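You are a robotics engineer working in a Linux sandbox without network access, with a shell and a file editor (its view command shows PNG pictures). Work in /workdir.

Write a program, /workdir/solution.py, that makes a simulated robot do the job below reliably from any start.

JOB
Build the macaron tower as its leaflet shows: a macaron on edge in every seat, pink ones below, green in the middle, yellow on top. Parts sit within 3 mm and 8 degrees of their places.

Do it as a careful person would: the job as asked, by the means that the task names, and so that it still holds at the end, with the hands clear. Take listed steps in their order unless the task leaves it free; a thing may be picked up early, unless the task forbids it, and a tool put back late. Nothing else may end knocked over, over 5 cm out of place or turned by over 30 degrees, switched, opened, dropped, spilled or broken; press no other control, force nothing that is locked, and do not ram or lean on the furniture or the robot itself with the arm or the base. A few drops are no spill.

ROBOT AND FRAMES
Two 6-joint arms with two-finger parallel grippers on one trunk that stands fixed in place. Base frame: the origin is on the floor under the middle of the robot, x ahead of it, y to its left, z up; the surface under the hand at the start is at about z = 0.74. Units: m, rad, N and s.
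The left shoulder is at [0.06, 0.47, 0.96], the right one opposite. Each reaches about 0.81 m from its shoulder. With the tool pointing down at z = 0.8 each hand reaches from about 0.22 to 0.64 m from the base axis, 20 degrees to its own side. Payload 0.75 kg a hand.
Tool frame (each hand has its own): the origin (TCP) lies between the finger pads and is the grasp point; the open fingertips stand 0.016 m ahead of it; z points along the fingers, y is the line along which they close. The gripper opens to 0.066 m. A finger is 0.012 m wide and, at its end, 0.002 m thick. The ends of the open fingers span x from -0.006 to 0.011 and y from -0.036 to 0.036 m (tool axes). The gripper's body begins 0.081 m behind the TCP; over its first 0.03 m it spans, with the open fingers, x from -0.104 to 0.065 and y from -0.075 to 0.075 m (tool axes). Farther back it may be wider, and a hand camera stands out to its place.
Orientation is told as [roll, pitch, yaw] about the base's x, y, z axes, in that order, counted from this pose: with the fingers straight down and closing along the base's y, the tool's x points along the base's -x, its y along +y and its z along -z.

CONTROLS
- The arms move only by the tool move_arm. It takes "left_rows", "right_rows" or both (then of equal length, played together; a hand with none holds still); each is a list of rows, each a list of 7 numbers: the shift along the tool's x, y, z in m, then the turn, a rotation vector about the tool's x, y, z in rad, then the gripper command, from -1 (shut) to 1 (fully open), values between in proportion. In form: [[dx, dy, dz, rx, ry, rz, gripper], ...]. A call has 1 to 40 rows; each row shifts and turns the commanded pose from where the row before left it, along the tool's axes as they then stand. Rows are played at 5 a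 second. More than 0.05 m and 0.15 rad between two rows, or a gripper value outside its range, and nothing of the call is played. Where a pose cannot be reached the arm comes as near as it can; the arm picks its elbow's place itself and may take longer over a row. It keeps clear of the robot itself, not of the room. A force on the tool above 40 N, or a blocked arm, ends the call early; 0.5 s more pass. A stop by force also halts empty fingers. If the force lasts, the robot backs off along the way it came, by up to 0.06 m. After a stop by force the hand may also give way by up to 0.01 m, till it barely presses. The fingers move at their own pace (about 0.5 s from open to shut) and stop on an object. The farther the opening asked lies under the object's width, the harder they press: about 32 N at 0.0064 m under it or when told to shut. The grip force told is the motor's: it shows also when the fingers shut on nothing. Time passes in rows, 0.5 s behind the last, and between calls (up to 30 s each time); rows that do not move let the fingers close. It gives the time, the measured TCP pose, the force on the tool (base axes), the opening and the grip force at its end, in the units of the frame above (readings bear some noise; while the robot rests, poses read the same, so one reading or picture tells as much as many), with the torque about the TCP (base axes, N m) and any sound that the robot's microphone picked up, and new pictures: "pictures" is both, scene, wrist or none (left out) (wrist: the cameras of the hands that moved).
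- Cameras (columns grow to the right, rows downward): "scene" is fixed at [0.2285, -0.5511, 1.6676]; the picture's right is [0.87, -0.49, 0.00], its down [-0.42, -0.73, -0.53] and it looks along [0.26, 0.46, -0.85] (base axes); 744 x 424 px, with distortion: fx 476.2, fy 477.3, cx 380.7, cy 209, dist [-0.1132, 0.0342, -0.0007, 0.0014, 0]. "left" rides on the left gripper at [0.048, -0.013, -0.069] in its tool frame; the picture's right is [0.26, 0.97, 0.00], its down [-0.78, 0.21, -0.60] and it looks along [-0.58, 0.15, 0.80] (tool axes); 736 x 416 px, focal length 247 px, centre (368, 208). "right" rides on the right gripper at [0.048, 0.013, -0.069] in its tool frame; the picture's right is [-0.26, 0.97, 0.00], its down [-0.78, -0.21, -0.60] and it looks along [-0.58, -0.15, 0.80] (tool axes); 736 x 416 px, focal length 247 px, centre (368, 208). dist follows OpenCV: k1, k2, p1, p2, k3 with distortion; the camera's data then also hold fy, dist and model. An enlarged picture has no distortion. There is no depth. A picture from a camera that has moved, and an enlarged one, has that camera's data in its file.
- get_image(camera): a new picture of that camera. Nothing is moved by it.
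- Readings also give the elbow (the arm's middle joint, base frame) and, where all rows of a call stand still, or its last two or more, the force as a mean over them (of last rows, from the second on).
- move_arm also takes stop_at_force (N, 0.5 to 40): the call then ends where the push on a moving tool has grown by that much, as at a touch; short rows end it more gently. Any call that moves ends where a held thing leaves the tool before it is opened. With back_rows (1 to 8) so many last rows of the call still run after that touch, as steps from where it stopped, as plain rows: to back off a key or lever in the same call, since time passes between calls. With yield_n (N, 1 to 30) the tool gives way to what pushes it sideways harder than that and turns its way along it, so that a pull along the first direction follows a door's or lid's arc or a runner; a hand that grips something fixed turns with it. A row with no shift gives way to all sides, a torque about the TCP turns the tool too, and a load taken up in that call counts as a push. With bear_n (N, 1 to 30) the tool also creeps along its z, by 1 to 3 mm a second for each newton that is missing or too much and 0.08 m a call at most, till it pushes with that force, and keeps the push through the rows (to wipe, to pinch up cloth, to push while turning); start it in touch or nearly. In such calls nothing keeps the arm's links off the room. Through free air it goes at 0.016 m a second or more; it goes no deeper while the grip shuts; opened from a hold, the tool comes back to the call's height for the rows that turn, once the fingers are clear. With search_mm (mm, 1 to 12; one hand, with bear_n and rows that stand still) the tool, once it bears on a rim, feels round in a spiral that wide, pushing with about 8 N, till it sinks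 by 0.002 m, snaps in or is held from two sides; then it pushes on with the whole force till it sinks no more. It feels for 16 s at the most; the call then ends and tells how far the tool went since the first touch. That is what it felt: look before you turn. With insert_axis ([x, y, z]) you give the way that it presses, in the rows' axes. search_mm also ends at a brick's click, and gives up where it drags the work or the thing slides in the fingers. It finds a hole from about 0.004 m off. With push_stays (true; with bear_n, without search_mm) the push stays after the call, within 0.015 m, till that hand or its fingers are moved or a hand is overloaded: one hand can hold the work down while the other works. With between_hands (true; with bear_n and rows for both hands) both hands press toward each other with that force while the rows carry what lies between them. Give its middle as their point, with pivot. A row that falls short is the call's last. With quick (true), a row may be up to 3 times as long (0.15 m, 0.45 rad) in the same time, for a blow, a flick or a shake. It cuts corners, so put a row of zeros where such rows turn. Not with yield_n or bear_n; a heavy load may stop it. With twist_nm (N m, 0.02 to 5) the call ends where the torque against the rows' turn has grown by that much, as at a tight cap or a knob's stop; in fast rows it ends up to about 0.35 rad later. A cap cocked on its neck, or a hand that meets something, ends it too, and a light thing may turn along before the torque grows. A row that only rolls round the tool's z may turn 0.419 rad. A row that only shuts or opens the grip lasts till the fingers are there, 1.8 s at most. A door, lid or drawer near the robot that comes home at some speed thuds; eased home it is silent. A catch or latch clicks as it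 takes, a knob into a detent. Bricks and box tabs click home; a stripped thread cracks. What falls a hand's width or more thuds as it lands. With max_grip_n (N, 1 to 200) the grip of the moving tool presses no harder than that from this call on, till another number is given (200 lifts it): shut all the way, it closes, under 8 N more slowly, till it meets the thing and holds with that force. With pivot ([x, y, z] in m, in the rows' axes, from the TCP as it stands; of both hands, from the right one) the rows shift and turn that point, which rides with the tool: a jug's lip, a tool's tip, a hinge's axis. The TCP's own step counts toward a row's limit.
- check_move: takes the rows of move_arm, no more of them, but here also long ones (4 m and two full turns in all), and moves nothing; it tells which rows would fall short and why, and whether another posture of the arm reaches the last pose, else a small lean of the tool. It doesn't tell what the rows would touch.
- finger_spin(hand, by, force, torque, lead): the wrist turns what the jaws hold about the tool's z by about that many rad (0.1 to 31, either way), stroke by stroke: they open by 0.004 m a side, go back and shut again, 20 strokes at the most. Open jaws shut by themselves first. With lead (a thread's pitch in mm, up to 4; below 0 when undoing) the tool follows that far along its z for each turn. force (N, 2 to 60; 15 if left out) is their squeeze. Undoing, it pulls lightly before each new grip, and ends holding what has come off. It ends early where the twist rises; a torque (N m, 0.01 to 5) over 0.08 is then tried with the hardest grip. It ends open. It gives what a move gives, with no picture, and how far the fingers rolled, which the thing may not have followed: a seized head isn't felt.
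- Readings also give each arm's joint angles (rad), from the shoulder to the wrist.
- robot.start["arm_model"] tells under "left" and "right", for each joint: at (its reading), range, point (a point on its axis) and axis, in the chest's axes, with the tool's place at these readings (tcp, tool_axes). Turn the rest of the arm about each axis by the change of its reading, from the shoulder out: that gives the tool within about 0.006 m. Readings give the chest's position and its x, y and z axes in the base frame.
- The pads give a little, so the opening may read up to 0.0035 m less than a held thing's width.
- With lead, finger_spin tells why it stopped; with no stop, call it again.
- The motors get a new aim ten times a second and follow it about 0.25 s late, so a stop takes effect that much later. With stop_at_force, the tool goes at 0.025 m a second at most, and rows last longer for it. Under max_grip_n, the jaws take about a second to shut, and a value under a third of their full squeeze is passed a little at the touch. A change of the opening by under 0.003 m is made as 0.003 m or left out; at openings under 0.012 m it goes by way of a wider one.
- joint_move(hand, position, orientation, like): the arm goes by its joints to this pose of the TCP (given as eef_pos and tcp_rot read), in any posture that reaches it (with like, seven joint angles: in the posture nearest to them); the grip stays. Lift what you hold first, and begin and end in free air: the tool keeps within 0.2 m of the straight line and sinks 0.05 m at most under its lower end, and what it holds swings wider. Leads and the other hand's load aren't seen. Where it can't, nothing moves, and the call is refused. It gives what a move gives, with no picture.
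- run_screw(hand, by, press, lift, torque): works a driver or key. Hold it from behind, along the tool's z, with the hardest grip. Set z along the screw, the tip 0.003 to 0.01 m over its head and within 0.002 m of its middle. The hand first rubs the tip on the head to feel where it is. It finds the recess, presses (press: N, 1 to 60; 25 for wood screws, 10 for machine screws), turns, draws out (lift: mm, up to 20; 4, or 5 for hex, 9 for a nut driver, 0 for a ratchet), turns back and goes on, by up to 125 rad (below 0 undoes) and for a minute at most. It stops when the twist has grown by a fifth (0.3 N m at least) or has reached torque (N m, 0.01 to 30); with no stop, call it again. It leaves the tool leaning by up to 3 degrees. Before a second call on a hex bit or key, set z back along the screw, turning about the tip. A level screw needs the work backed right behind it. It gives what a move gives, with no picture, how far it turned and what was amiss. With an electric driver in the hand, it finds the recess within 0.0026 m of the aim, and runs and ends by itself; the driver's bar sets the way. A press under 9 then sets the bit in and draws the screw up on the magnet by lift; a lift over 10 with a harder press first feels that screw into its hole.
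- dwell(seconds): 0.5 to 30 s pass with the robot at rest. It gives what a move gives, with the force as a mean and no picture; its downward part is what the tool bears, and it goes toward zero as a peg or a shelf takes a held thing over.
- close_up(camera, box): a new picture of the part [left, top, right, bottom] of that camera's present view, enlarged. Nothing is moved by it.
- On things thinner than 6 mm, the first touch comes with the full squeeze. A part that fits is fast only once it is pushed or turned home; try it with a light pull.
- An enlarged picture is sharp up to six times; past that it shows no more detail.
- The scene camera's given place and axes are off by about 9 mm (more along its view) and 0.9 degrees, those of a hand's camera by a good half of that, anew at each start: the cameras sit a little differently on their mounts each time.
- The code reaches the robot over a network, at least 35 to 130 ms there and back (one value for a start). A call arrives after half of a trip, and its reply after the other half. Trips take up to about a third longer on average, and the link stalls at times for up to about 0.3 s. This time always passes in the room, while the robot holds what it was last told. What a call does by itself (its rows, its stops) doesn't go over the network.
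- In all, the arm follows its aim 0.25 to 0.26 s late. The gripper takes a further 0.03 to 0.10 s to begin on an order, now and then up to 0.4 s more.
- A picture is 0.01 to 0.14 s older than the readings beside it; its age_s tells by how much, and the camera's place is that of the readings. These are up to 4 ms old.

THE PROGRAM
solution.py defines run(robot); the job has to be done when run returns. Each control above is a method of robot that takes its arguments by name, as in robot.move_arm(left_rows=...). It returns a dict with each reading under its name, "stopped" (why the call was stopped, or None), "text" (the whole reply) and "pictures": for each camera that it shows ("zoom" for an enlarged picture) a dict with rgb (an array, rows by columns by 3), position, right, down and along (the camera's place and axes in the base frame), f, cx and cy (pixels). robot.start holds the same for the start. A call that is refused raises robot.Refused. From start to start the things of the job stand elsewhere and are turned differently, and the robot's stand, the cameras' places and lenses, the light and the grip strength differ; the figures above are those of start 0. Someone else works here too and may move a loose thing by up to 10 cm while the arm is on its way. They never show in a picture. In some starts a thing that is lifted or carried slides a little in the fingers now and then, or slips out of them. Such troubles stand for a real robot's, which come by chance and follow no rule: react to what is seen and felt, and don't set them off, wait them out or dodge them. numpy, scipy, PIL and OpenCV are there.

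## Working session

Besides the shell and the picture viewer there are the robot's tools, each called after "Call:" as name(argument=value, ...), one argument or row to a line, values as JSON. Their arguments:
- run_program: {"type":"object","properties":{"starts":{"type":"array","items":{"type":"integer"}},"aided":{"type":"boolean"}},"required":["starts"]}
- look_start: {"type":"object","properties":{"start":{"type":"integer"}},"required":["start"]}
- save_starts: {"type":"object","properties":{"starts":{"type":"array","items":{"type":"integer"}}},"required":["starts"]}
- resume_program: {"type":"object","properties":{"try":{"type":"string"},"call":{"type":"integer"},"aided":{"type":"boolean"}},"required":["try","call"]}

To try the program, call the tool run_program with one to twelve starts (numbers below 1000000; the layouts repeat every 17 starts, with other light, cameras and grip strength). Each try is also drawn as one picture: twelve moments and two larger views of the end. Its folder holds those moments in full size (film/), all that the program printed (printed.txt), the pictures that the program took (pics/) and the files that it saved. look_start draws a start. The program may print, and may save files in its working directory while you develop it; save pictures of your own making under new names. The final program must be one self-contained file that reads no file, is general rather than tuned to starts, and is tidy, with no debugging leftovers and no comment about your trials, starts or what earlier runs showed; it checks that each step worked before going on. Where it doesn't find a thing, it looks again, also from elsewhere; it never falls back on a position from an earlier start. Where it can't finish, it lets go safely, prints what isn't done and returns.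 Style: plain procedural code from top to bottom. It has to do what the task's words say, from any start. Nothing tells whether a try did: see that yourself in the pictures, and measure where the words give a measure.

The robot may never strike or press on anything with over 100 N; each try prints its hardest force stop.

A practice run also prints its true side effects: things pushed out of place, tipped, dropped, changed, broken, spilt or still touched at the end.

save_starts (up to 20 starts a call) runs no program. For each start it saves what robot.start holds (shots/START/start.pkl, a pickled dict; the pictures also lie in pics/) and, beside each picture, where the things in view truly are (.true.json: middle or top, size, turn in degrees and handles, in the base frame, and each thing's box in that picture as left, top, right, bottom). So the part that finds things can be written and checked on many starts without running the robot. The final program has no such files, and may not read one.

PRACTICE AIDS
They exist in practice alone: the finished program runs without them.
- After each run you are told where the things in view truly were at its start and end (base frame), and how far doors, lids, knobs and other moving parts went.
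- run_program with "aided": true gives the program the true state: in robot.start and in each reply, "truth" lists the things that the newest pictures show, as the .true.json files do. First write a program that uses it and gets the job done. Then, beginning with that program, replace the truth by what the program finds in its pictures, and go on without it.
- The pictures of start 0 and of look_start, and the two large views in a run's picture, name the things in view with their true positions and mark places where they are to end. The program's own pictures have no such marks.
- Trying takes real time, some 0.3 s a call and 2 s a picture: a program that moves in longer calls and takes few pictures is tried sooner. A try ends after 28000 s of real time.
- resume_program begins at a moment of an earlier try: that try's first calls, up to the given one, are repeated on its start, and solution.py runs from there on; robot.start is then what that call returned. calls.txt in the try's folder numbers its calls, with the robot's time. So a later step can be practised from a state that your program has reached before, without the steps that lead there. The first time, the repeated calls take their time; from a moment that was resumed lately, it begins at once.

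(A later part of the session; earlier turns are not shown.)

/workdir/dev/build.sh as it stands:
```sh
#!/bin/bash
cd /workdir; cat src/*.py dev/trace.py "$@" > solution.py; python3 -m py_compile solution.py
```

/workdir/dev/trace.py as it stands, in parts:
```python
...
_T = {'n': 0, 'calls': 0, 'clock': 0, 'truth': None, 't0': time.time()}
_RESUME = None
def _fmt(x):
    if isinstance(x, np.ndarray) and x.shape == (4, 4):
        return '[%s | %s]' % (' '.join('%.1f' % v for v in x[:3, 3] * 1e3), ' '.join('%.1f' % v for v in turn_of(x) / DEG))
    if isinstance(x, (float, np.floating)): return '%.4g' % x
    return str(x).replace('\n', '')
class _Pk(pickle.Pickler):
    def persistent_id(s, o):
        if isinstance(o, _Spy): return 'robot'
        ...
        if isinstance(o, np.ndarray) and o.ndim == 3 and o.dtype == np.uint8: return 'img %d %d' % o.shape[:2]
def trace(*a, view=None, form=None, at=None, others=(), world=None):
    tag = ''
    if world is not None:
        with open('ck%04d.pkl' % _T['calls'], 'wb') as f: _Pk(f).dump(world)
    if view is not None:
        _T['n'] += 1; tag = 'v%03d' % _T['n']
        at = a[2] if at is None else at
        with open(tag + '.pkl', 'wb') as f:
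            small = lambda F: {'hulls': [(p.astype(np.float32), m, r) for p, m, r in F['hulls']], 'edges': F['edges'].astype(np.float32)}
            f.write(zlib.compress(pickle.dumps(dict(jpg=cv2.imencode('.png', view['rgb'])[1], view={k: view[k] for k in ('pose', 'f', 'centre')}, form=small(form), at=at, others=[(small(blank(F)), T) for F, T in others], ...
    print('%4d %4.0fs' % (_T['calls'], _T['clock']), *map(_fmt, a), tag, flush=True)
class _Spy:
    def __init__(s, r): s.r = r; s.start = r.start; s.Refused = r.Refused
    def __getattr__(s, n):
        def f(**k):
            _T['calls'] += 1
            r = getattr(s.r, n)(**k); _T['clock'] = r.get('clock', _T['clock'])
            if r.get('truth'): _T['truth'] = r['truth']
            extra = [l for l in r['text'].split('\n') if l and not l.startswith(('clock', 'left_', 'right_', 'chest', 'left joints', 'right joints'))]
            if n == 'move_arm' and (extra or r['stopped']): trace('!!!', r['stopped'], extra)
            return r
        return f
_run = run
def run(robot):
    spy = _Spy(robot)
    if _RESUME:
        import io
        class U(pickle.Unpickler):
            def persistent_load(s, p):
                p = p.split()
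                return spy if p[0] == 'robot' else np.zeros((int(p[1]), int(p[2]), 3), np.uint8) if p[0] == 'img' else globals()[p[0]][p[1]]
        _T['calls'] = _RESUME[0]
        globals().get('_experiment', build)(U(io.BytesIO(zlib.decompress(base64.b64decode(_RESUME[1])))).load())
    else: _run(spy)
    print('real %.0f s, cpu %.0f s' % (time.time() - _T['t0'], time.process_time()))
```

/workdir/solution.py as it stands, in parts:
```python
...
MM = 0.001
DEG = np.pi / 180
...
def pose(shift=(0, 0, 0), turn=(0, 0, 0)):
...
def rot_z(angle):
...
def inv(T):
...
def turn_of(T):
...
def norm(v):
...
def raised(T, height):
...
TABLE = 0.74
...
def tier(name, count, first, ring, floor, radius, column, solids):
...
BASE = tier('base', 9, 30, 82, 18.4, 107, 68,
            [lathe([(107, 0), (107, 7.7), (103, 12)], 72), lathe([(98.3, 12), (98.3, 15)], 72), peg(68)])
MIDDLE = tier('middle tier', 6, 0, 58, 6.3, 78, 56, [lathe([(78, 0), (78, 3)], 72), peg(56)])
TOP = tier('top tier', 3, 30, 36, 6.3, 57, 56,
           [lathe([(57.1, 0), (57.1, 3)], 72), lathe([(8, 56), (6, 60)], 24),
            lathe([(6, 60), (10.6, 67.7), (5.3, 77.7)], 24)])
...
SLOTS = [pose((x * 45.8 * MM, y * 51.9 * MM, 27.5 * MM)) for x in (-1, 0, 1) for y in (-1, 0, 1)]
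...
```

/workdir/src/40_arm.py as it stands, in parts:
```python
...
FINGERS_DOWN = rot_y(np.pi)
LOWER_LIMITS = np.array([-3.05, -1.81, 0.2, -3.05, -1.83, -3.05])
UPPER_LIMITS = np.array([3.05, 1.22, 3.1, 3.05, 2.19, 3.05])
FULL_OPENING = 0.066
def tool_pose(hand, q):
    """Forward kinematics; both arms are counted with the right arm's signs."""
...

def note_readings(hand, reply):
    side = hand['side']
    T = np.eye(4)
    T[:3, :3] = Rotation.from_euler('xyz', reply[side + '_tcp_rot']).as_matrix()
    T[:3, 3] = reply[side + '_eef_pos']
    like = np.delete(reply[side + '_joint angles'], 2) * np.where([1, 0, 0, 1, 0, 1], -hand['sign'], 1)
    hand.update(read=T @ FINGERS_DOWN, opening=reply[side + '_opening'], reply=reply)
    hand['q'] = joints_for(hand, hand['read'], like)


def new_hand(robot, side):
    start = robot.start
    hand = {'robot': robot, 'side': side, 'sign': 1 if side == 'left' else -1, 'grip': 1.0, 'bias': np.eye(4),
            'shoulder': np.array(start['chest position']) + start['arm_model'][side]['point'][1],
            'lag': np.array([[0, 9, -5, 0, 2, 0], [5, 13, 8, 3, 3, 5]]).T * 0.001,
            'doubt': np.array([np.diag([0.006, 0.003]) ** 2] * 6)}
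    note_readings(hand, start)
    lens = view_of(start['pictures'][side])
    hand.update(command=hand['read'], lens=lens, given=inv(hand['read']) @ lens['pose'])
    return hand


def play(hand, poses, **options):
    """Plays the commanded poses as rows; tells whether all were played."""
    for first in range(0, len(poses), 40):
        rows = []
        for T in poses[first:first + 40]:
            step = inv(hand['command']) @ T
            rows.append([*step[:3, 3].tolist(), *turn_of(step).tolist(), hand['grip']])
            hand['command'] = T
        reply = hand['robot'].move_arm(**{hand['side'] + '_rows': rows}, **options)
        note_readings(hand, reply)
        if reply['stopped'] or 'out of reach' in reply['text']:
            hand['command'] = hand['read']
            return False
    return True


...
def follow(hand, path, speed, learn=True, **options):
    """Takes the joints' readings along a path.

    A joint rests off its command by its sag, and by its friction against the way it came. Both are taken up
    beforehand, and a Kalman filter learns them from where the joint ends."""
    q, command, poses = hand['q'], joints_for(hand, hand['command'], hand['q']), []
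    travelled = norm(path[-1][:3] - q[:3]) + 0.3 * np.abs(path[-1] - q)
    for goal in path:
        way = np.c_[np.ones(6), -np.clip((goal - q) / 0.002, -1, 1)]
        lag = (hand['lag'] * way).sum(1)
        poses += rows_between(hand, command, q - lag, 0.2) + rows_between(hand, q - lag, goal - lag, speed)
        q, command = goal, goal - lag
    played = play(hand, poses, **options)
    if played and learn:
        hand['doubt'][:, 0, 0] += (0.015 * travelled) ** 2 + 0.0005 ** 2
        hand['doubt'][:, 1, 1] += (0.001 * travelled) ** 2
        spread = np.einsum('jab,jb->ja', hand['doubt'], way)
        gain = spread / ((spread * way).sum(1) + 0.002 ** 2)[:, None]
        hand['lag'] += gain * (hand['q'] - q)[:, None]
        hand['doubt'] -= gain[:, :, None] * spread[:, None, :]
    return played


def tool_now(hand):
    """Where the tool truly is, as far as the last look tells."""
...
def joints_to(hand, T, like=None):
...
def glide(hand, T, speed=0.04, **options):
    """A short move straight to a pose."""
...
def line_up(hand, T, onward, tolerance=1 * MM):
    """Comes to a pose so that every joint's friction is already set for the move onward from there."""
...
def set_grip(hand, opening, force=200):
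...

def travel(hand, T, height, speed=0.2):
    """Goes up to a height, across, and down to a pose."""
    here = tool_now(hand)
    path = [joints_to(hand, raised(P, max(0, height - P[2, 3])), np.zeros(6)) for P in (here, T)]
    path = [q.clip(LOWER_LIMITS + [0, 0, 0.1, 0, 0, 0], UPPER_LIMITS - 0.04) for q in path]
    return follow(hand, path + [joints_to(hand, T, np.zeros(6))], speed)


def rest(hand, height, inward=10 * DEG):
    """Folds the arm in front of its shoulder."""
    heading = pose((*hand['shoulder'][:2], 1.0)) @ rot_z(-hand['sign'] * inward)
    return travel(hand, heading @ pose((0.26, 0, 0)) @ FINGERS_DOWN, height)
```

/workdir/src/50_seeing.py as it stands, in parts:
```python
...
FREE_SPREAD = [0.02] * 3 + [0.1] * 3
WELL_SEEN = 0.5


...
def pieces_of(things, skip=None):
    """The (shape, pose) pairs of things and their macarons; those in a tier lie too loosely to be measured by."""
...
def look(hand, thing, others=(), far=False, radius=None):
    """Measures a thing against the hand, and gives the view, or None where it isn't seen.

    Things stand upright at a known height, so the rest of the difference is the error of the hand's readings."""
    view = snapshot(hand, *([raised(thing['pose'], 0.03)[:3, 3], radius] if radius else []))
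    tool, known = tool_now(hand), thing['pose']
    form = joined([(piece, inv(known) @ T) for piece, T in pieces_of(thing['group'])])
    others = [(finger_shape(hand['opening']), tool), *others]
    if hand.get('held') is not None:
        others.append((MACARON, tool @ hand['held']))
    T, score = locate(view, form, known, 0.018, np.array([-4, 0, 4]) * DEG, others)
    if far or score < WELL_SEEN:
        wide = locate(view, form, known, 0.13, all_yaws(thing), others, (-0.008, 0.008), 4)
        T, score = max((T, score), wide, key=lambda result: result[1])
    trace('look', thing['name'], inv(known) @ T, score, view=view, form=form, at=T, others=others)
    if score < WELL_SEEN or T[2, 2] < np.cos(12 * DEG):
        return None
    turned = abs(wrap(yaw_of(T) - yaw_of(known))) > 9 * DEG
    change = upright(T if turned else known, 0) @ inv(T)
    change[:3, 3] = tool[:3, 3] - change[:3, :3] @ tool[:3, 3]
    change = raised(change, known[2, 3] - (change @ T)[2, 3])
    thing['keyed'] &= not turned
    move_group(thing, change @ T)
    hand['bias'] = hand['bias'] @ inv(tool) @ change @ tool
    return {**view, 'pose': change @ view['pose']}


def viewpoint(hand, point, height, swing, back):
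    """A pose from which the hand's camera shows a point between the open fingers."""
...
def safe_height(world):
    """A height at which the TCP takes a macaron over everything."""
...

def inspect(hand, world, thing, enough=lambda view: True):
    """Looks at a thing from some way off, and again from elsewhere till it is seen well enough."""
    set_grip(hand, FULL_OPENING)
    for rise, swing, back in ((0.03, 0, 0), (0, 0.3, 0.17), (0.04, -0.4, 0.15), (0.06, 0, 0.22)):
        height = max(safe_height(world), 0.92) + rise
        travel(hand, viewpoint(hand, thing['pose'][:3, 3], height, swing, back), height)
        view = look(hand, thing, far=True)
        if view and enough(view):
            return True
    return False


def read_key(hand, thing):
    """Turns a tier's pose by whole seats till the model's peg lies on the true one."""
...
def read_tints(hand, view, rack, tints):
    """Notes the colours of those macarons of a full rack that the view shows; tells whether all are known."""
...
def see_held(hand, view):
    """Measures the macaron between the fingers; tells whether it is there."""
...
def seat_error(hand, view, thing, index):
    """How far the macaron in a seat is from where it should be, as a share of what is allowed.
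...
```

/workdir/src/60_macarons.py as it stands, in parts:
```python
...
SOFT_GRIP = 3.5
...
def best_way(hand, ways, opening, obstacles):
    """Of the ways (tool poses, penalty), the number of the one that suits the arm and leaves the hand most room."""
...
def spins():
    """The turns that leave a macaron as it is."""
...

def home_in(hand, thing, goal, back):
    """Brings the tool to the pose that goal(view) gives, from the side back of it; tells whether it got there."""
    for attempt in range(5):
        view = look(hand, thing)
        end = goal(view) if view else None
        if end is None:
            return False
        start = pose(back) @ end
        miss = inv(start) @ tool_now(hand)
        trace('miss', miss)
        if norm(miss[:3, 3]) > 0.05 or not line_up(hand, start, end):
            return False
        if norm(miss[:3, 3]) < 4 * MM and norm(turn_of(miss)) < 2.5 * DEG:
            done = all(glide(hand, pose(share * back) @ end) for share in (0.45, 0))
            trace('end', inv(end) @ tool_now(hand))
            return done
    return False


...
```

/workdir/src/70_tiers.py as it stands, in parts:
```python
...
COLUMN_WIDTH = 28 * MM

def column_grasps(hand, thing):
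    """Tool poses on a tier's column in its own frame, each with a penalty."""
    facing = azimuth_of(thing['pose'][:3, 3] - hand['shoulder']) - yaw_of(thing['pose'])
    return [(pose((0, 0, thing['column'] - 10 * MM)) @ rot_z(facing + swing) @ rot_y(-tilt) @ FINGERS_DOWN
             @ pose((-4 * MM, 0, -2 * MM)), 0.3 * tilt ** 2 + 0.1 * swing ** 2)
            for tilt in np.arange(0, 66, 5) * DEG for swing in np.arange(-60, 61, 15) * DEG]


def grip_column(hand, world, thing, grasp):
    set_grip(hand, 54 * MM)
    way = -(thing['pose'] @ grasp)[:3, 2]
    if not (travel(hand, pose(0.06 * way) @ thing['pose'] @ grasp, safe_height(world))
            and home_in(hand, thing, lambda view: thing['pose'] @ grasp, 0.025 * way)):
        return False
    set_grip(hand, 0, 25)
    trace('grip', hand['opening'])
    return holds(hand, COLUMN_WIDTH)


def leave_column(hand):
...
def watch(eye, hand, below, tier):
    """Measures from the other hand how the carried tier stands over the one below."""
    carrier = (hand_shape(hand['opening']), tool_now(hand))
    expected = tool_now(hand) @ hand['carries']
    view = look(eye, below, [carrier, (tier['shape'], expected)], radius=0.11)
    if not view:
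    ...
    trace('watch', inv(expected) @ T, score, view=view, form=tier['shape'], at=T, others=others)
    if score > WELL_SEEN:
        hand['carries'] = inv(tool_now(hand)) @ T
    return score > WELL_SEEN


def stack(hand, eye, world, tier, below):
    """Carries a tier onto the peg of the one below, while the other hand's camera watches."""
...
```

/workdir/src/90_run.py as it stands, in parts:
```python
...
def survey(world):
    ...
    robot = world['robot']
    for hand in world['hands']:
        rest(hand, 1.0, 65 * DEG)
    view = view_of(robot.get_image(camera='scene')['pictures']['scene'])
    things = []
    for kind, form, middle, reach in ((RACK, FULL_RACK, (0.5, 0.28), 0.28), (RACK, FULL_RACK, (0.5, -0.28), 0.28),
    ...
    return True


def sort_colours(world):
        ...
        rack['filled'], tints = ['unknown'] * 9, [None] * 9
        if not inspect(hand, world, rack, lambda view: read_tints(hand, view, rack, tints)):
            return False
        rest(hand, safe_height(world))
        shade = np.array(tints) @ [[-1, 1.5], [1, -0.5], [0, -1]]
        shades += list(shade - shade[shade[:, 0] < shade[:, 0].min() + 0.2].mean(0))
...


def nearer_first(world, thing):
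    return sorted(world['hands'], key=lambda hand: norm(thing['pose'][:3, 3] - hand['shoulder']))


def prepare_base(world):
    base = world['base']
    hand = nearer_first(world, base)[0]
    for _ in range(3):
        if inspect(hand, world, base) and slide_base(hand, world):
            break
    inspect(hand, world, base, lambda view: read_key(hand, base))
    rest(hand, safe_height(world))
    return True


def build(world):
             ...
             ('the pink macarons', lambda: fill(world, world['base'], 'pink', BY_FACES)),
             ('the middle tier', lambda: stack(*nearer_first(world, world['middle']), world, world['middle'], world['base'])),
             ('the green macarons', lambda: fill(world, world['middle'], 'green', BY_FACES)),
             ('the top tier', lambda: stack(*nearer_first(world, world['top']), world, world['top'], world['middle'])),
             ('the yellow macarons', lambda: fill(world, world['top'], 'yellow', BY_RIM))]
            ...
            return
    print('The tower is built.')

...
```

```bash
cd /workdir
python3 - <<'EOF'
p='src/40_arm.py'; s=open(p).read()
s=s.replace("""            'lag': np.array([[0, 9, -5, 0, 2, 0], [5, 13, 8, 3, 3, 5]]).T * 0.001,
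            'doubt': np.array([np.diag([0.006, 0.003]) ** 2] * 6)}""","""            'lag': np.array([[0, 14, 9, 0, 0, 0], [5, 12, 8, 2, 3, 6]]).T * 0.001,
            'doubt': np.array([np.diag([0.006, 0.003]) ** 2] * 6), 'anchored': False, 'held': None}""")
s=s.replace("""            hand['command'] = hand['read']
            return False
    return True
""","""            hand.update(command=hand['read'], anchored=False)
            return False
    return True


def anchor(hand):
    \"\"\"Gives the arm its present pose outright, so that the rows count from a known command again.\"\"\"
    robot, side = hand['robot'], hand['side']
    T = tool_pose(hand, within_limits(hand['q'] - hand['lag'][:, 0]))
    angles = Rotation.from_matrix((T @ FINGERS_DOWN)[:3, :3]).as_euler('xyz')
    try:
        reply = robot.joint_move(hand=side, position=T[:3, 3].tolist(), orientation=angles.tolist(),
                                 like=list(hand['reply'][side + '_joint angles']))
    except robot.Refused:
        trace('anchor refused')
        return
    note_readings(hand, reply)
    hand.update(command=hand['read'] if reply['stopped'] else T, anchored=not reply['stopped'])
""")
s=s.replace('''def note_readings(''','''def within_limits(q):
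    return q.clip(LOWER_LIMITS + 0.02, UPPER_LIMITS - 0.02)


def note_readings(''')
s=s.replace("""    for goal in path:
        way =""","""    for goal in map(within_limits, path):
        way =""")
s=s.replace("""        hand['lag'] += gain * (hand['q'] - q)[:, None]
""","""        surprise, folding = hand['q'] - q, np.array([0, -0.5, 1, 0, -0.5, 0])
        surprise -= folding * surprise[2] * np.exp(-(q[2] / 0.7) ** 4)
        hand['lag'] += gain * surprise[:, None]
""").replace("""beforehand, and a Kalman filter learns them from where the joint ends.\"\"\"""","""beforehand, and a Kalman filter learns them from where the joint ends (but not from a stretched elbow).\"\"\"""")
s=s.replace("(0.015 * travelled)","(0.01 * travelled)")
a=s.index('def travel('); b=s.index('def rest(')
s=s[:a]+'''def travel(hand, T, height, speed=0.2):
    """Goes up to a height, across, and down to a pose."""
    def aloft(P):
        return within_limits(joints_to(hand, raised(P, max(0, height - P[2, 3])), np.zeros(6)))

    first, last = aloft(tool_now(hand)), aloft(T)
    if not hand['anchored']:
        follow(hand, [first], 0.1, learn=False)
        anchor(hand)
    middle = aloft(tool_pose(hand, (first + last) / 2) @ hand['bias'])
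    if np.abs(middle - (first + last) / 2).max() > 0.5:
        middle = (first + last) / 2
    return follow(hand, [first, middle, last, joints_to(hand, T, np.zeros(6))], speed)


'''+s[b:]
s=s.replace('''    """Folds the arm in front of its shoulder."""
    heading = pose((*hand['shoulder'][:2], 1.0)) @ rot_z(-hand['sign'] * inward)
    return travel(hand, heading @ pose((0.26, 0, 0)) @ FINGERS_DOWN, height)''','''    """Folds the arm in front of its shoulder."""
    T = pose((*hand['shoulder'][:2], 1.0)) @ rot_z(-hand['sign'] * inward) @ pose((0.26, 0, 0)) @ FINGERS_DOWN
    return norm((tool_now(hand) - T)[:3, 3]) < 0.02 or travel(hand, T, height, 0.25)''')
open(p,'w').write(s)

p='src/60_macarons.py'; s=open(p).read()
a=s.index('def home_in('); 
s=s[:a]+'''def home_in(hand, world, thing, goal, back):
    """Brings the tool to the pose that goal(view) gives, from the side back of it; tells whether it got there."""
    end = goal(None)
    if not travel(hand, aloft(world, pose(2 * back) @ end), safe_height(world)):
        return False
    for attempt in range(6):
        view = look(hand, thing)
        seen = goal(view) if view else None
        if seen is None or norm((seen - end)[:3, 3]) > 0.03:
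            return False
        end, start = seen, pose(back) @ seen
        miss = inv(start) @ tool_now(hand)
        trace('miss', miss)
        if attempt == 0:
            arrived = follow(hand, [joints_to(hand, pose(share * back) @ end) for share in (2, 1.3)], 0.12)
        else:
            arrived = line_up(hand, start, end)
        if not arrived:
            return False
        if attempt and norm(miss[:3, 3]) < 15 * MM and norm(turn_of(miss)) < 3 * DEG:
            done = all(glide(hand, pose(share * back) @ end) for share in (0.45, 0))
            trace('end', inv(end) @ tool_now(hand))
            return done
    return False


def back_off(hand, way, distances):
    start = tool_now(hand)
    return all(glide(hand, pose(way * distance) @ start, max(0.04, 2 * distance)) for distance in distances)


def holds(hand, width):
    return abs(hand['opening'] - width) < 3.5 * MM


def take(hand, world, thing, index, hold):
    """Lifts a macaron out of its seat."""
    seat = thing['seats'][index]
    place, up = thing['pose'] @ seat, (thing['pose'] @ seat)[:3, 2]
    ways = [([place @ spin @ hold['tool'], raised(place @ spin @ hold['tool'], 0.045)], penalty) for spin, penalty in spins()]
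    grasp = spins()[best_way(hand, ways, hold['before'], pieces_of(world['things'], seat))][0] @ hold['tool']
    set_grip(hand, hold['before'])
    if not home_in(hand, world, thing, lambda view: thing['pose'] @ seat @ grasp, 0.022 * up):
        return False
    set_grip(hand, 0, SOFT_GRIP)
    trace('grip', hand['opening'])
    if not holds(hand, hold['width']):
        set_grip(hand, hold['before'])
        back_off(hand, up, (0.025,))
        return False
    hand.update(held=inv(hold['tool']), colour=thing['filled'][index])
    thing['filled'][index] = None
    return back_off(hand, up, (0.012, 0.03))


def put(hand, world, thing, index, hold):
    """Sets the held macaron into a seat, and tells whether it sits well."""
    seat = thing['seats'][index] @ pose((0, 0, 1.5 * MM))
    place, up = thing['pose'] @ seat, (thing['pose'] @ seat)[:3, 2]
    ends = [(place @ spin @ inv(hand['held']), penalty) for spin, penalty in spins()]
    ways = [([end, aloft(world, pose(0.042 * up) @ end)], penalty) for end, penalty in ends]
    spin = spins()[best_way(hand, ways, hold['after'], pieces_of(world['things']))][0]

    def goal(view):
        return thing['pose'] @ seat @ spin @ inv(hand['held']) if not view or see_held(hand, view) else None

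    if not home_in(hand, world, thing, goal, 0.021 * up):
        return False
    set_grip(hand, hold['after'])
    thing['filled'][index], hand['held'] = hand['colour'], None
    back_off(hand, up, (0.012, 0.035))
    view = look(hand, thing)
    return bool(view) and seat_error(hand, view, thing, index) < 0.9


def fill(world, tier, colour, hold):
    """Fills the seats of a tier; each hand brings the macarons of its rack to the seats on its side."""
    for attempt in range(len(tier['seats']) + 8):
        empty = [k for k, held in enumerate(tier['filled']) if not held]
        sources = [(hand, rack) for hand, rack in zip(world['hands'], world['racks']) if colour in rack['filled']]
        if not empty or not sources:
            return not empty
        hand, rack = sources[0]
        slot = rack['filled'].index(colour)
        seat = max(empty, key=lambda k: (tier['pose'] @ tier['seats'][k])[1, 3])
        trace('=====', colour, hand['side'], slot, seat, world=world)
        make_room(world, hand)
        if not take(hand, world, rack, slot, hold) and hand['held'] is None:
            inspect(hand, world, rack)
            continue
        for _ in range(4):
            if not holds(hand, hold['width']):
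                trace('LOST', hand['opening'], tool_now(hand), post=world)
                return False
            if put(hand, world, tier, seat, hold):
                break
            if hand['held'] is None:
                trace('BADLY SEATED', post=world)
                return False
            if holds(hand, hold['width']):
                inspect(hand, world, tier)
    return False
'''
open(p,'w').write(s)

p='src/50_seeing.py'; s=open(p).read()
s=s.replace('''def inspect(hand, world, thing, enough=lambda view: True):
    """Looks at a thing from some way off, and again from elsewhere till it is seen well enough."""
    set_grip(hand, FULL_OPENING)
''','''def aloft(world, T):
    return raised(T, max(0, safe_height(world) - T[2, 3]))


def make_room(world, hand):
    """Takes the other arm out of a hand's way."""
    for other in world['hands']:
        if other is not hand:
            rest(other, safe_height(world))


def inspect(hand, world, thing, enough=lambda view: True):
    """Looks at a thing from some way off, and again from elsewhere till it is seen well enough."""
    if hand['held'] is None:
        set_grip(hand, FULL_OPENING)
''').replace("if hand.get('held') is not None:","if hand['held'] is not None:")
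s=s.replace("if score < WELL_SEEN or T[2, 2]","if score < SEEN or T[2, 2]").replace("WELL_SEEN = 0.5\n","SEEN, WELL_SEEN = 0.42, 0.52\n")
open(p,'w').write(s)
p='src/40_arm.py'; s=open(p).read()
a=s.index('def travel('); b=s.index('def rest(')
s=s[:a]+s[a:b].replace('aloft(','high(')+s[b:]
open(p,'w').write(s)

p='src/70_tiers.py'; s=open(p).read()
s=s.replace("""    if not (travel(hand, pose(0.06 * way) @ thing['pose'] @ grasp, safe_height(world))
            and home_in(hand, thing, lambda view: thing['pose'] @ grasp, 0.025 * way)):
        return False
""","""    if not home_in(hand, world, thing, lambda view: thing['pose'] @ grasp, 0.028 * way):
        return False
""")
a=s.index('def stack(')
s=s[:a]+'''def lower_onto_peg(hand, eye, tier, below, key):
    """Lines the carried tier up over the peg and lowers it; tells whether it is home."""
    for attempt in range(8):
        if not watch(eye, hand, below, tier):
            return False
        end = below['pose'] @ key @ inv(hand['carries'])
        miss = inv(raised(below['pose'] @ key, 0.016)) @ tool_now(hand) @ hand['carries']
        trace('miss', miss)
        if not line_up(hand, raised(end, 0.016), end, 0.7 * MM):
            return False
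        if norm(miss[:3, 3]) > 4 * MM or norm(turn_of(miss)) > 2 * DEG:
            continue
        if not (all(glide(hand, raised(end, height), learn=height > 0.01) for height in (0.012, 0.006, -0.002))
                and watch(eye, hand, below, tier)):
            return False
        off = inv(below['pose'] @ key) @ tool_now(hand) @ hand['carries']
        trace('off', off)
        if off[2, 3] < 5 * MM and norm(off[:2, 3]) < 3 * MM:
            return True
        glide(hand, raised(end, 0.02))
    return False


def stack(world, tier, below):
    """Carries a tier onto the peg of the one below, while the other hand's camera watches."""
    hand, eye = nearer_first(world, tier)
    make_room(world, hand)
    keys = [pose((0, 0, below['column'])) @ rot_z(k * 120 * DEG) for k in range(3)]
    for attempt in range(4):
        if not inspect(hand, world, tier, lambda view: tier['name'] == TOP['name'] or read_key(hand, tier)):
            return False
        choices = [(grasp, key, penalty) for grasp, penalty in column_grasps(hand, tier) for key in keys]
        ways = [([raised(T @ grasp, height) for T in (tier['pose'], below['pose'] @ key) for height in (0, 0.04)], penalty)
                for grasp, key, penalty in choices]
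        grasp, key, _ = choices[best_way(hand, ways, 54 * MM, pieces_of([t for t in world['things'] if t is not tier]))]
        if grip_column(hand, world, tier, grasp):
            break
        leave_column(hand)
    else:
        return False
    hand['carries'] = inv(tool_now(hand)) @ tier['pose']
    back_off(hand, np.array([0, 0, 1]), (0.015, 0.04))
    set_grip(eye, FULL_OPENING)
    travel(eye, viewpoint(eye, below['pose'][:3, 3], below['pose'][2, 3] + 0.17, 0, 0.25), safe_height(world))
    look(eye, below, far=True, radius=0.13)
    if not (holds(hand, COLUMN_WIDTH)
            and travel(hand, raised(below['pose'] @ key, 0.035) @ inv(hand['carries']), safe_height(world) + 0.02, 0.15)
            and lower_onto_peg(hand, eye, tier, below, key)):
        trace('TIER FAILED', hand['opening'], tool_now(hand), post=world)
        return False
    leave_column(hand)
    rest(hand, safe_height(world) + 0.07)
    hand['carries'] = inv(tool_now(hand)) @ below['pose'] @ key
    watch(eye, hand, below, tier)
    off = inv(below['pose'] @ key) @ tool_now(hand) @ hand['carries']
    trace('off', off)
    tier.update(pose=below['pose'] @ key, group=below['group'])
    below['group'].append(tier)
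    return norm(off[:3, 3]) < 2.5 * MM and norm(turn_of(off)) < 4 * DEG
'''
s=s.replace("""    if score > WELL_SEEN:
        hand['carries'] = inv(tool_now(hand)) @ T
    return score > WELL_SEEN""","""    if score > SEEN:
        hand['carries'] = inv(tool_now(hand)) @ T
    return score > SEEN""")
s=s.replace('''def column_grasps(''','''def nearer_first(world, thing):
    return sorted(world['hands'], key=lambda hand: norm(thing['pose'][:3, 3] - hand['shoulder']))


def column_grasps(''')
open(p,'w').write(s)

p='src/90_run.py'; s=open(p).read()
a=s.index('def nearer_first('); b=s.index('def prepare_base(')
s=s[:a]+s[b:]
s=s.replace("stack(*nearer_first(world, world['middle']), world, ","stack(world, ").replace("stack(*nearer_first(world, world['top']), world, ","stack(world, ")
s=s.replace("""    inspect(hand, world, base, lambda view: read_key(hand, base))
    rest(hand, safe_height(world))
    return True""","""    return inspect(hand, world, base, lambda view: read_key(hand, base))""")
s=s.replace("""    hand = nearer_first(world, base)[0]
""","""    hand = nearer_first(world, base)[0]
    make_room(world, hand)
""")
s=s.replace("""        if not inspect(hand, world, rack, lambda view: read_tints(hand, view, rack, tints)):
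            return False
        rest(hand, safe_height(world))
""","""        make_room(world, hand)
        if not inspect(hand, world, rack, lambda view: read_tints(hand, view, rack, tints)):
            return False
""")
s=s.replace("""    print('The tower is built.')""","""    for hand in world['hands']:
        rest(hand, safe_height(world))
    trace('END', post=world)
    print('The tower is built.')""")
open(p,'w').write(s)

p='dev/trace.py'; s=open(p).read()
s=s.replace("world=None):\n    tag = ''\n","world=None, post=None):\n    tag = ''\n    if post is not None: world = post\n")
s=s.replace("""*map(_fmt, a), tag, flush=True)
""","""*map(_fmt, a), tag, flush=True)
    if post is not None and _T['truth'] and _POST: _post(post)
_POST = True
def _post(world):
    \"\"\"True state: every macaron against the nearest true seat.\"\"\"
    seen = {}; robot = world['robot'].r
    for cam in ('scene', 'left', 'right'):
        _T['calls'] += 1
        for t in robot.get_image(camera=cam).get('truth') or []: seen[(t['name'], tuple(t['centre']))] = t
    seats = []
    for t in seen.values():
        K = {'tower base': BASE, 'middle tier': MIDDLE, 'top tier': TOP}.get(t['name'])
        if K:
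            print('   TRUE', t['name'], t['centre'], t['yaw'], t['tilt'])
            seats += [(K['name'], pose((*t['centre'][:2], t['foot_top_z'][0])) @ rot_z(t['yaw'] * DEG) @ S) for S in K['seats']]
        if t['name'] == 'macaron rack': seats += [('rack', pose((*t['centre'][:2], TABLE)) @ rot_z((t['yaw'] + 90) * DEG) @ S) for S in SLOTS]
    out = []
    for t in seen.values():
        if t['name'] == 'macaron' and seats:
            d, n = min((norm(S[:3, 3] - t['centre']) * 1e3, n) for n, S in seats)
            out.append('%s %.1f/%d' % (n[0], d, min(t['tilt'], 180 - t['tilt'])) if d < 3 else '?? %s %s tilt %s' % (t['centre'], t['yaw'], t['tilt']))
    print('   TRUE macarons', len(out), sorted(out), flush=True)
def _moved(truth):
    for t in truth:
        if t['name'] == 'macaron': continue
        key = t['name'] + (' L' if t['name'] == 'macaron rack' and t['centre'][1] > 0 else '')
        old = _T.setdefault('things', {}).get(key); _T['things'][key] = t
        if old and 'centre' in t and (norm(np.subtract(old['centre'][:2], t['centre'][:2])) > 0.004 or t.get('tilt') != old.get('tilt') and abs(t.get('tilt', 0) - old.get('tilt', 0)) > 5):
            print('%4d      MOVED' % _T['calls'], key, old['centre'], old.get('yaw'), '->', t['centre'], t.get('yaw'), t.get('tilt'), flush=True)
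""")
s=s.replace("if r.get('truth'): _T['truth'] = r['truth']","if r.get('truth'): _T['truth'] = r['truth']; _moved(r['truth'])")
s=s.replace("if n == 'move_arm' and (extra or r['stopped'])","if n in ('move_arm', 'joint_move') and (extra or r['stopped'])")
s=s.replace("    print('real %.0f s","    print('\\n' * 40 + ('.' * 99 + '\\n') * 0 + 'real %.0f s")
s=s.replace("'\\n' * 40 + ('.' * 99 + '\\n') * 0 + ","")
# log to a file, print only a digest
s=s.replace("_RESUME = None\n","""_RESUME = None
import builtins
def print(*a, flush=False):
    line = ' '.join(map(str, a))
    with open('log.txt', 'a') as f: f.write(line + '\\n')
    if any(k in line for k in ('!!!', 'LOST', 'BADLY', 'FAILED', 'TRUE', 'MOVED', 'Not done', 'built', 'real ', 'STRAY', 'END')): builtins.print(line[:330], flush=True)
""")
open(p,'w').write(s)
EOF
dev/build.sh; python3 -m pyflakes solution.py 2>/dev/null | head
```

```text
(no output)
```

Call:
run_program(
  starts=[0,1,2,3],
  aided=true,
)

```text
start 0: the program ran to its end; ended at 1202 s after 659 calls; force stops 0; side effects: none; picture: runs/021_start0/film.png
truly, at the start (base frame, m): tower base middle [0.624, -0.096, 0.78], turned 93.0 degrees; middle tier middle [0.73, 0.193, 0.774], turned -57.0 degrees; top tier middle [0.683, -0.309, 0.779], turned -111.0 degrees; macaron middle [0.441, 0.192, 0.768], turned -152.0 degrees; macaron middle [0.491, 0.1, 0.768], turned -152.0 degrees; macaron middle [0.506, 0.168, 0.768], turned -152.0 degrees; macaron middle [0.522, 0.236, 0.768], turned -151.0 degrees; macaron middle [0.547, 0.19, 0.768], turned -151.0 degrees; macaron middle [0.443, -0.386, 0.768], turned -143.0 degrees; macaron middle [0.449, -0.317, 0.768], turned -143.0 degrees; macaron middle [0.511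, -0.4, 0.768], turned -143.0 degrees; macaron middle [0.548, -0.373, 0.768], turned -143.0 degrees; macaron middle [0.466, 0.146, 0.768], turned -152.0 degrees; macaron middle [0.531, 0.122, 0.768], turned -152.0 degrees; macaron middle [0.571, 0.144, 0.768], turned -152.0 degrees; macaron middle [0.412, -0.344, 0.768], turned -143.0 degrees
truly, at the end (base frame, m): tower base middle [0.352, -0.014, 0.78], turned 92.0 degrees; middle tier middle [0.353, -0.014, 0.842], turned -27.0 degrees; top tier middle [0.353, -0.014, 0.903], turned -27.0 degrees; macaron middle [0.312, 0.052, 0.779], turned 105.0 degrees; macaron middle [0.364, 0.063, 0.779], turned 168.0 degrees; macaron middle [0.41, 0.037, 0.779], turned 46.0 degrees; macaron middle [0.43, -0.012, 0.779], turned -50.0 degrees; macaron middle [0.279, 0.01, 0.778], turned 159.0 degrees; macaron middle [0.28, -0.043, 0.779], turned -141.0 degrees; macaron middle [0.315, -0.082, 0.779], turned -71.0 degrees; macaron middle [0.413, -0.062, 0.778], turned -40.0 degrees; macaron middle [0.368, -0.09, 0.778], turned -78.0 degrees; macaron middle [0.35, 0.039, 0.835], turned 71.0 degrees; macaron middle [0.398, 0.015, 0.834], turned 31.0 degrees; macaron middle [0.305, 0.01, 0.835], turned 86.0 degrees; macaron middle [0.401, -0.039, 0.835], turned -27.0 degrees
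  39      MOVED tower base [0.624, -0.096, 0.78] 93.0 -> [0.473, -0.075, 0.78] 91.0 0
  40      MOVED tower base [0.473, -0.075, 0.78] 91.0 -> [0.365, -0.04, 0.78] 90.0 0
  41      MOVED tower base [0.365, -0.04, 0.78] 90.0 -> [0.359, -0.037, 0.78] 90.0 0
  59      MOVED tower base [0.359, -0.037, 0.78] 90.0 -> [0.354, -0.016, 0.78] 91.0 0
 351      MOVED middle tier [0.73, 0.194, 0.814] -56.0 -> [0.335, -0.022, 0.873] -28.0 2
 353      MOVED middle tier [0.335, -0.022, 0.873] -28.0 -> [0.353, -0.014, 0.858] -28.0 0
 554      MOVED top tier [0.685, -0.309, 0.822] -111.0 -> [0.359, -0.005, 0.938] -27.0 0
 556      MOVED top tier [0.359, -0.005, 0.938] -27.0 -> [0.353, -0.015, 0.918] -28.0 0
 656 1202s END 
   TRUE tower base [0.352, -0.014, 0.78] 92.0 0
   TRUE middle tier [0.353, -0.014, 0.842] -27.0 0
   TRUE top tier [0.353, -0.014, 0.903] -27.0 0
   TRUE macarons 13 ['b 0.9/80', 'b 0.9/80', 'b 1.0/80', 'b 1.0/80', 'b 1.3/80', 'b 1.3/80', 'b 1.6/80', 'b 1.7/80', 'b 1.7/80', 'm 0.8/80', 'm 1.0/80', 'm 1.0/80', 'm 1.5/80']
The tower is built.
real 1468 s, cpu 248 s

start 1: the program ran to its end; ended at 1184 s after 651 calls; force stops 0; side effects: none; picture: runs/021_start1/film.png
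truly, at the start (base frame, m): tower base middle [0.379, -0.075, 0.78], turned 71.0 degrees; middle tier middle [0.718, 0.164, 0.774], turned -72.0 degrees; top tier middle [0.673, -0.334, 0.779], turned -107.0 degrees; macaron middle [0.46, 0.226, 0.768], turned -166.0 degrees; macaron middle [0.484, 0.125, 0.768], turned -167.0 degrees; macaron middle [0.517, 0.186, 0.768], turned -166.0 degrees; macaron middle [0.549, 0.247, 0.768], turned -166.0 degrees; macaron middle [0.562, 0.197, 0.768], turned -166.0 degrees; macaron middle [0.465, -0.367, 0.768], turned -176.0 degrees; macaron middle [0.507, -0.312, 0.768], turned -176.0 degrees; macaron middle [0.514, -0.416, 0.768], turned -176.0 degrees; macaron middle [0.56, -0.413, 0.768], turned -176.0 degrees; macaron middle [0.472, 0.175, 0.768], turned -166.0 degrees; macaron middle [0.529, 0.135, 0.768], turned -166.0 degrees; macaron middle [0.574, 0.146, 0.768], turned -166.0 degrees; macaron middle [0.461, -0.315, 0.768], turned -176.0 degrees
truly, at the end (base frame, m): tower base middle [0.348, -0.016, 0.78], turned 69.0 degrees; middle tier middle [0.348, -0.015, 0.842], turned -49.0 degrees; top tier middle [0.348, -0.015, 0.903], turned -52.0 degrees; macaron middle [0.387, 0.051, 0.779], turned 72.0 degrees; macaron middle [0.335, 0.061, 0.779], turned 99.0 degrees; macaron middle [0.289, 0.035, 0.779], turned 129.0 degrees; macaron middle [0.269, -0.015, 0.779], turned 179.0 degrees; macaron middle [0.421, 0.009, 0.778], turned 19.0 degrees; macaron middle [0.42, -0.044, 0.778], turned -21.0 degrees; macaron middle [0.386, -0.085, 0.779], turned -57.0 degrees; macaron middle [0.288, -0.065, 0.778], turned -140.0 degrees; macaron middle [0.334, -0.092, 0.779], turned -79.0 degrees; macaron middle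 [0.366, 0.035, 0.834], turned 71.0 degrees; macaron middle [0.313, 0.025, 0.835], turned 142.0 degrees; macaron middle [0.401, -0.005, 0.835], turned -47.0 degrees; macaron middle [0.296, -0.025, 0.835], turned 169.0 degrees
  37      MOVED tower base [0.379, -0.075, 0.78] 71.0 -> [0.354, -0.026, 0.78] 70.0 0
  38      MOVED tower base [0.354, -0.026, 0.78] 70.0 -> [0.348, -0.021, 0.78] 69.0 0
  57      MOVED tower base [0.348, -0.022, 0.78] 69.0 -> [0.348, -0.016, 0.78] 69.0 0
 342      MOVED middle tier [0.718, 0.165, 0.812] -72.0 -> [0.351, -0.003, 0.886] -47.0 4
 344      MOVED middle tier [0.351, -0.003, 0.886] -47.0 -> [0.348, -0.016, 0.858] -51.0 1
 543      MOVED top tier [0.676, -0.334, 0.821] -107.0 -> [0.345, -0.021, 0.941] -50.0 1
 545      MOVED top tier [0.345, -0.021, 0.941] -50.0 -> [0.347, -0.014, 0.919] -50.0 0
 648 1184s END 
   TRUE tower base [0.348, -0.016, 0.78] 69.0 0
   TRUE middle tier [0.348, -0.015, 0.842] -49.0 0
   TRUE top tier [0.348, -0.015, 0.903] -52.0 0
   TRUE macarons 14 ['b 0.6/80', 'b 0.6/80', 'b 0.8/80', 'b 1.0/80', 'b 1.2/80', 'b 1.4/80', 'b 1.4/80', 'b 1.5/80', 'b 1.5/80', 'm 0.8/80', 'm 0.9/80', 'm 1.4/80', 'm 1.6/80', 'm 1.6/80']
The tower is built.
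real 1501 s, cpu 268 s

start 2: the program ran to its end; ended at 1277 s after 695 calls; force stops 0; side effects: none; picture: runs/021_start2/film.png
truly, at the start (base frame, m): tower base middle [0.364, -0.013, 0.78], turned -103.0 degrees; middle tier middle [0.694, 0.295, 0.774], turned 144.0 degrees; top tier middle [0.637, -0.168, 0.779], turned -116.0 degrees; macaron middle [0.383, 0.292, 0.768], turned -178.0 degrees; macaron middle [0.386, 0.188, 0.768], turned -179.0 degrees; macaron middle [0.43, 0.242, 0.768], turned -178.0 degrees; macaron middle [0.475, 0.295, 0.768], turned -178.0 degrees; macaron middle [0.476, 0.243, 0.768], turned -178.0 degrees; macaron middle [0.413, -0.266, 0.768], turned 168.0 degrees; macaron middle [0.469, -0.225, 0.768], turned 168.0 degrees; macaron middle [0.448, -0.327, 0.768], turned 168.0 degrees; macaron middle [0.493, -0.336, 0.768], turned 168.0 degrees; macaron middle [0.384, 0.24, 0.768], turned -178.0 degrees; macaron middle [0.432, 0.19, 0.768], turned -178.0 degrees; macaron middle [0.478, 0.191, 0.768], turned -178.0 degrees; macaron middle [0.424, -0.215, 0.768], turned 168.0 degrees
truly, at the end (base frame, m): tower base middle [0.354, -0.016, 0.78], turned -106.0 degrees; middle tier middle [0.354, -0.016, 0.842], turned 135.0 degrees; top tier middle [0.355, -0.016, 0.903], turned -105.0 degrees; macaron middle [0.311, 0.048, 0.778], turned 124.0 degrees; macaron middle [0.362, 0.061, 0.779], turned 70.0 degrees; macaron middle [0.41, 0.037, 0.779], turned 91.0 degrees; macaron middle [0.431, -0.012, 0.779], turned -60.0 degrees; macaron middle [0.279, 0.005, 0.778], turned 163.0 degrees; macaron middle [0.283, -0.048, 0.779], turned -144.0 degrees; macaron middle [0.319, -0.086, 0.779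], turned -57.0 degrees; macaron middle [0.416, -0.062, 0.779], turned -26.0 degrees; macaron middle [0.372, -0.092, 0.778], turned -16.0 degrees; macaron middle [0.369, 0.035, 0.834], turned 75.0 degrees; macaron middle [0.317, 0.022, 0.834], turned -166.0 degrees; macaron middle [0.406, -0.003, 0.835], turned -34.0 degrees; macaron middle [0.303, -0.03, 0.835], turned -116.0 degrees
  37      MOVED tower base [0.365, -0.013, 0.78] -103.0 -> [0.359, -0.016, 0.78] -104.0 0
 355      MOVED middle tier [0.692, 0.294, 0.813] 143.0 -> [0.334, -0.008, 0.886] 136.0 2
 357      MOVED middle tier [0.334, -0.008, 0.886] 136.0 -> [0.353, -0.011, 0.854] 134.0 0
 569      MOVED top tier [0.639, -0.168, 0.824] -116.0 -> [0.38, -0.011, 0.94] -103.0 1
 571      MOVED top tier [0.38, -0.011, 0.94] -103.0 -> [0.353, -0.016, 0.918] -105.0 0
 582      MOVED top tier [0.353, -0.013, 0.915] -105.0 -> [0.356, -0.01, 0.915] -108.0 6
 584      MOVED top tier [0.356, -0.01, 0.915] -108.0 -> [0.354, -0.015, 0.926] -107.0 8
 586      MOVED top tier [0.354, -0.015, 0.926] -107.0 -> [0.356, -0.017, 0.915] -106.0 1
 692 1277s END 
   TRUE tower base [0.354, -0.016, 0.78] -106.0 0
   TRUE middle tier [0.354, -0.016, 0.842] 135.0 0
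   TRUE top tier [0.355, -0.016, 0.903] -105.0 0
   TRUE macarons 15 ['b 0.8/80', 'b 0.9/80', 'b 0.9/80', 'b 1.1/80', 'b 1.1/80', 'b 1.5/80', 'b 1.5/80', 'b 1.6/80', 'b 2.0/80', 'm 0.8/80', 'm 0.9/80', 'm 1.3/80', 'm 1.6/80', 'm 1.7/80', 'm 1.9/80']
The tower is built.
real 1549 s, cpu 239 s

start 3: the program ran to its end; ended at 1110 s after 612 calls; force stops 0; side effects: none; picture: runs/021_start3/film.png
truly, at the start (base frame, m): tower base middle [0.512, -0.006, 0.78], turned -116.0 degrees; middle tier middle [0.744, 0.269, 0.774], turned -1.0 degrees; top tier middle [0.647, -0.24, 0.779], turned -102.0 degrees; macaron middle [0.422, 0.313, 0.768], turned 175.0 degrees; macaron middle [0.413, 0.21, 0.768], turned 175.0 degrees; macaron middle [0.463, 0.257, 0.768], turned 175.0 degrees; macaron middle [0.514, 0.305, 0.768], turned 175.0 degrees; macaron middle [0.509, 0.253, 0.768], turned 175.0 degrees; macaron middle [0.435, -0.268, 0.768], turned 170.0 degrees; macaron middle [0.49, -0.225, 0.768], turned 170.0 degrees; macaron middle [0.472, -0.327, 0.768], turned 170.0 degrees; macaron middle [0.517, -0.335, 0.768], turned 170.0 degrees; macaron middle [0.418, 0.262, 0.768], turned 175.0 degrees; macaron middle [0.459, 0.206, 0.768], turned 175.0 degrees; macaron middle [0.504, 0.201, 0.768], turned 175.0 degrees; macaron middle [0.445, -0.217, 0.768], turned 170.0 degrees
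truly, at the end (base frame, m): tower base middle [0.349, 0.001, 0.78], turned -110.0 degrees; middle tier middle [0.349, 0.001, 0.842], turned 10.0 degrees; top tier middle [0.349, 0.0, 0.903], turned -109.0 degrees; macaron middle [0.31, 0.068, 0.778], turned 120.0 degrees; macaron middle [0.362, 0.077, 0.779], turned 51.0 degrees; macaron middle [0.408, 0.051, 0.779], turned 24.0 degrees; macaron middle [0.276, 0.027, 0.778], turned 160.0 degrees; macaron middle [0.276, -0.026, 0.779], turned -147.0 degrees; macaron middle [0.31, -0.067, 0.778], turned -120.0 degrees; macaron middle [0.362, -0.076, 0.778], turned -80.0 degrees; macaron middle [0.368, 0.051, 0.834], turned 73.0 degrees; macaron middle [0.315, 0.042, 0.835], turned -179.0 degrees; macaron middle [0.402, 0.01, 0.835], turned -44.0 degrees; macaron middle [0.297, -0.009, 0.834], turned -170.0 degrees; macaron middle [0.331, -0.05, 0.835], turned -95.0 degrees; macaron middle [0.32, 0.01, 0.89], turned 161.0 degrees
  36      MOVED tower base [0.512, -0.006, 0.78] -116.0 -> [0.353, 0.003, 0.78] -110.0 0
  37      MOVED tower base [0.353, 0.003, 0.78] -110.0 -> [0.349, 0.001, 0.78] -110.0 0
 297      MOVED middle tier [0.744, 0.27, 0.815] -1.0 -> [0.374, -0.014, 0.886] 5.0 3
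 299      MOVED middle tier [0.374, -0.014, 0.886] 5.0 -> [0.351, 0.002, 0.861] 10.0 0
 499      MOVED top tier [0.649, -0.24, 0.82] -101.0 -> [0.326, -0.015, 0.941] -116.0 1
 501      MOVED top tier [0.326, -0.014, 0.941] -116.0 -> [0.351, 0.0, 0.918] -110.0 0
 609 1110s END 
   TRUE tower base [0.349, 0.001, 0.78] -110.0 0
   TRUE middle tier [0.349, 0.001, 0.842] 10.0 0
   TRUE top tier [0.349, 0.0, 0.903] -109.0 0
   TRUE macarons 15 ['b 0.6/80', 'b 0.8/80', 'b 0.9/80', 'b 1.1/80', 'b 1.2/80', 'b 1.2/80', 'b 1.3/80', 'b 1.5/80', 'm 0.8/80', 'm 0.9/80', 'm 0.9/80', 'm 1.3/80', 'm 1.3/80', 'm 1.8/80', 't 1.8/80']
The tower is built.
real 1422 s, cpu 249 s
```

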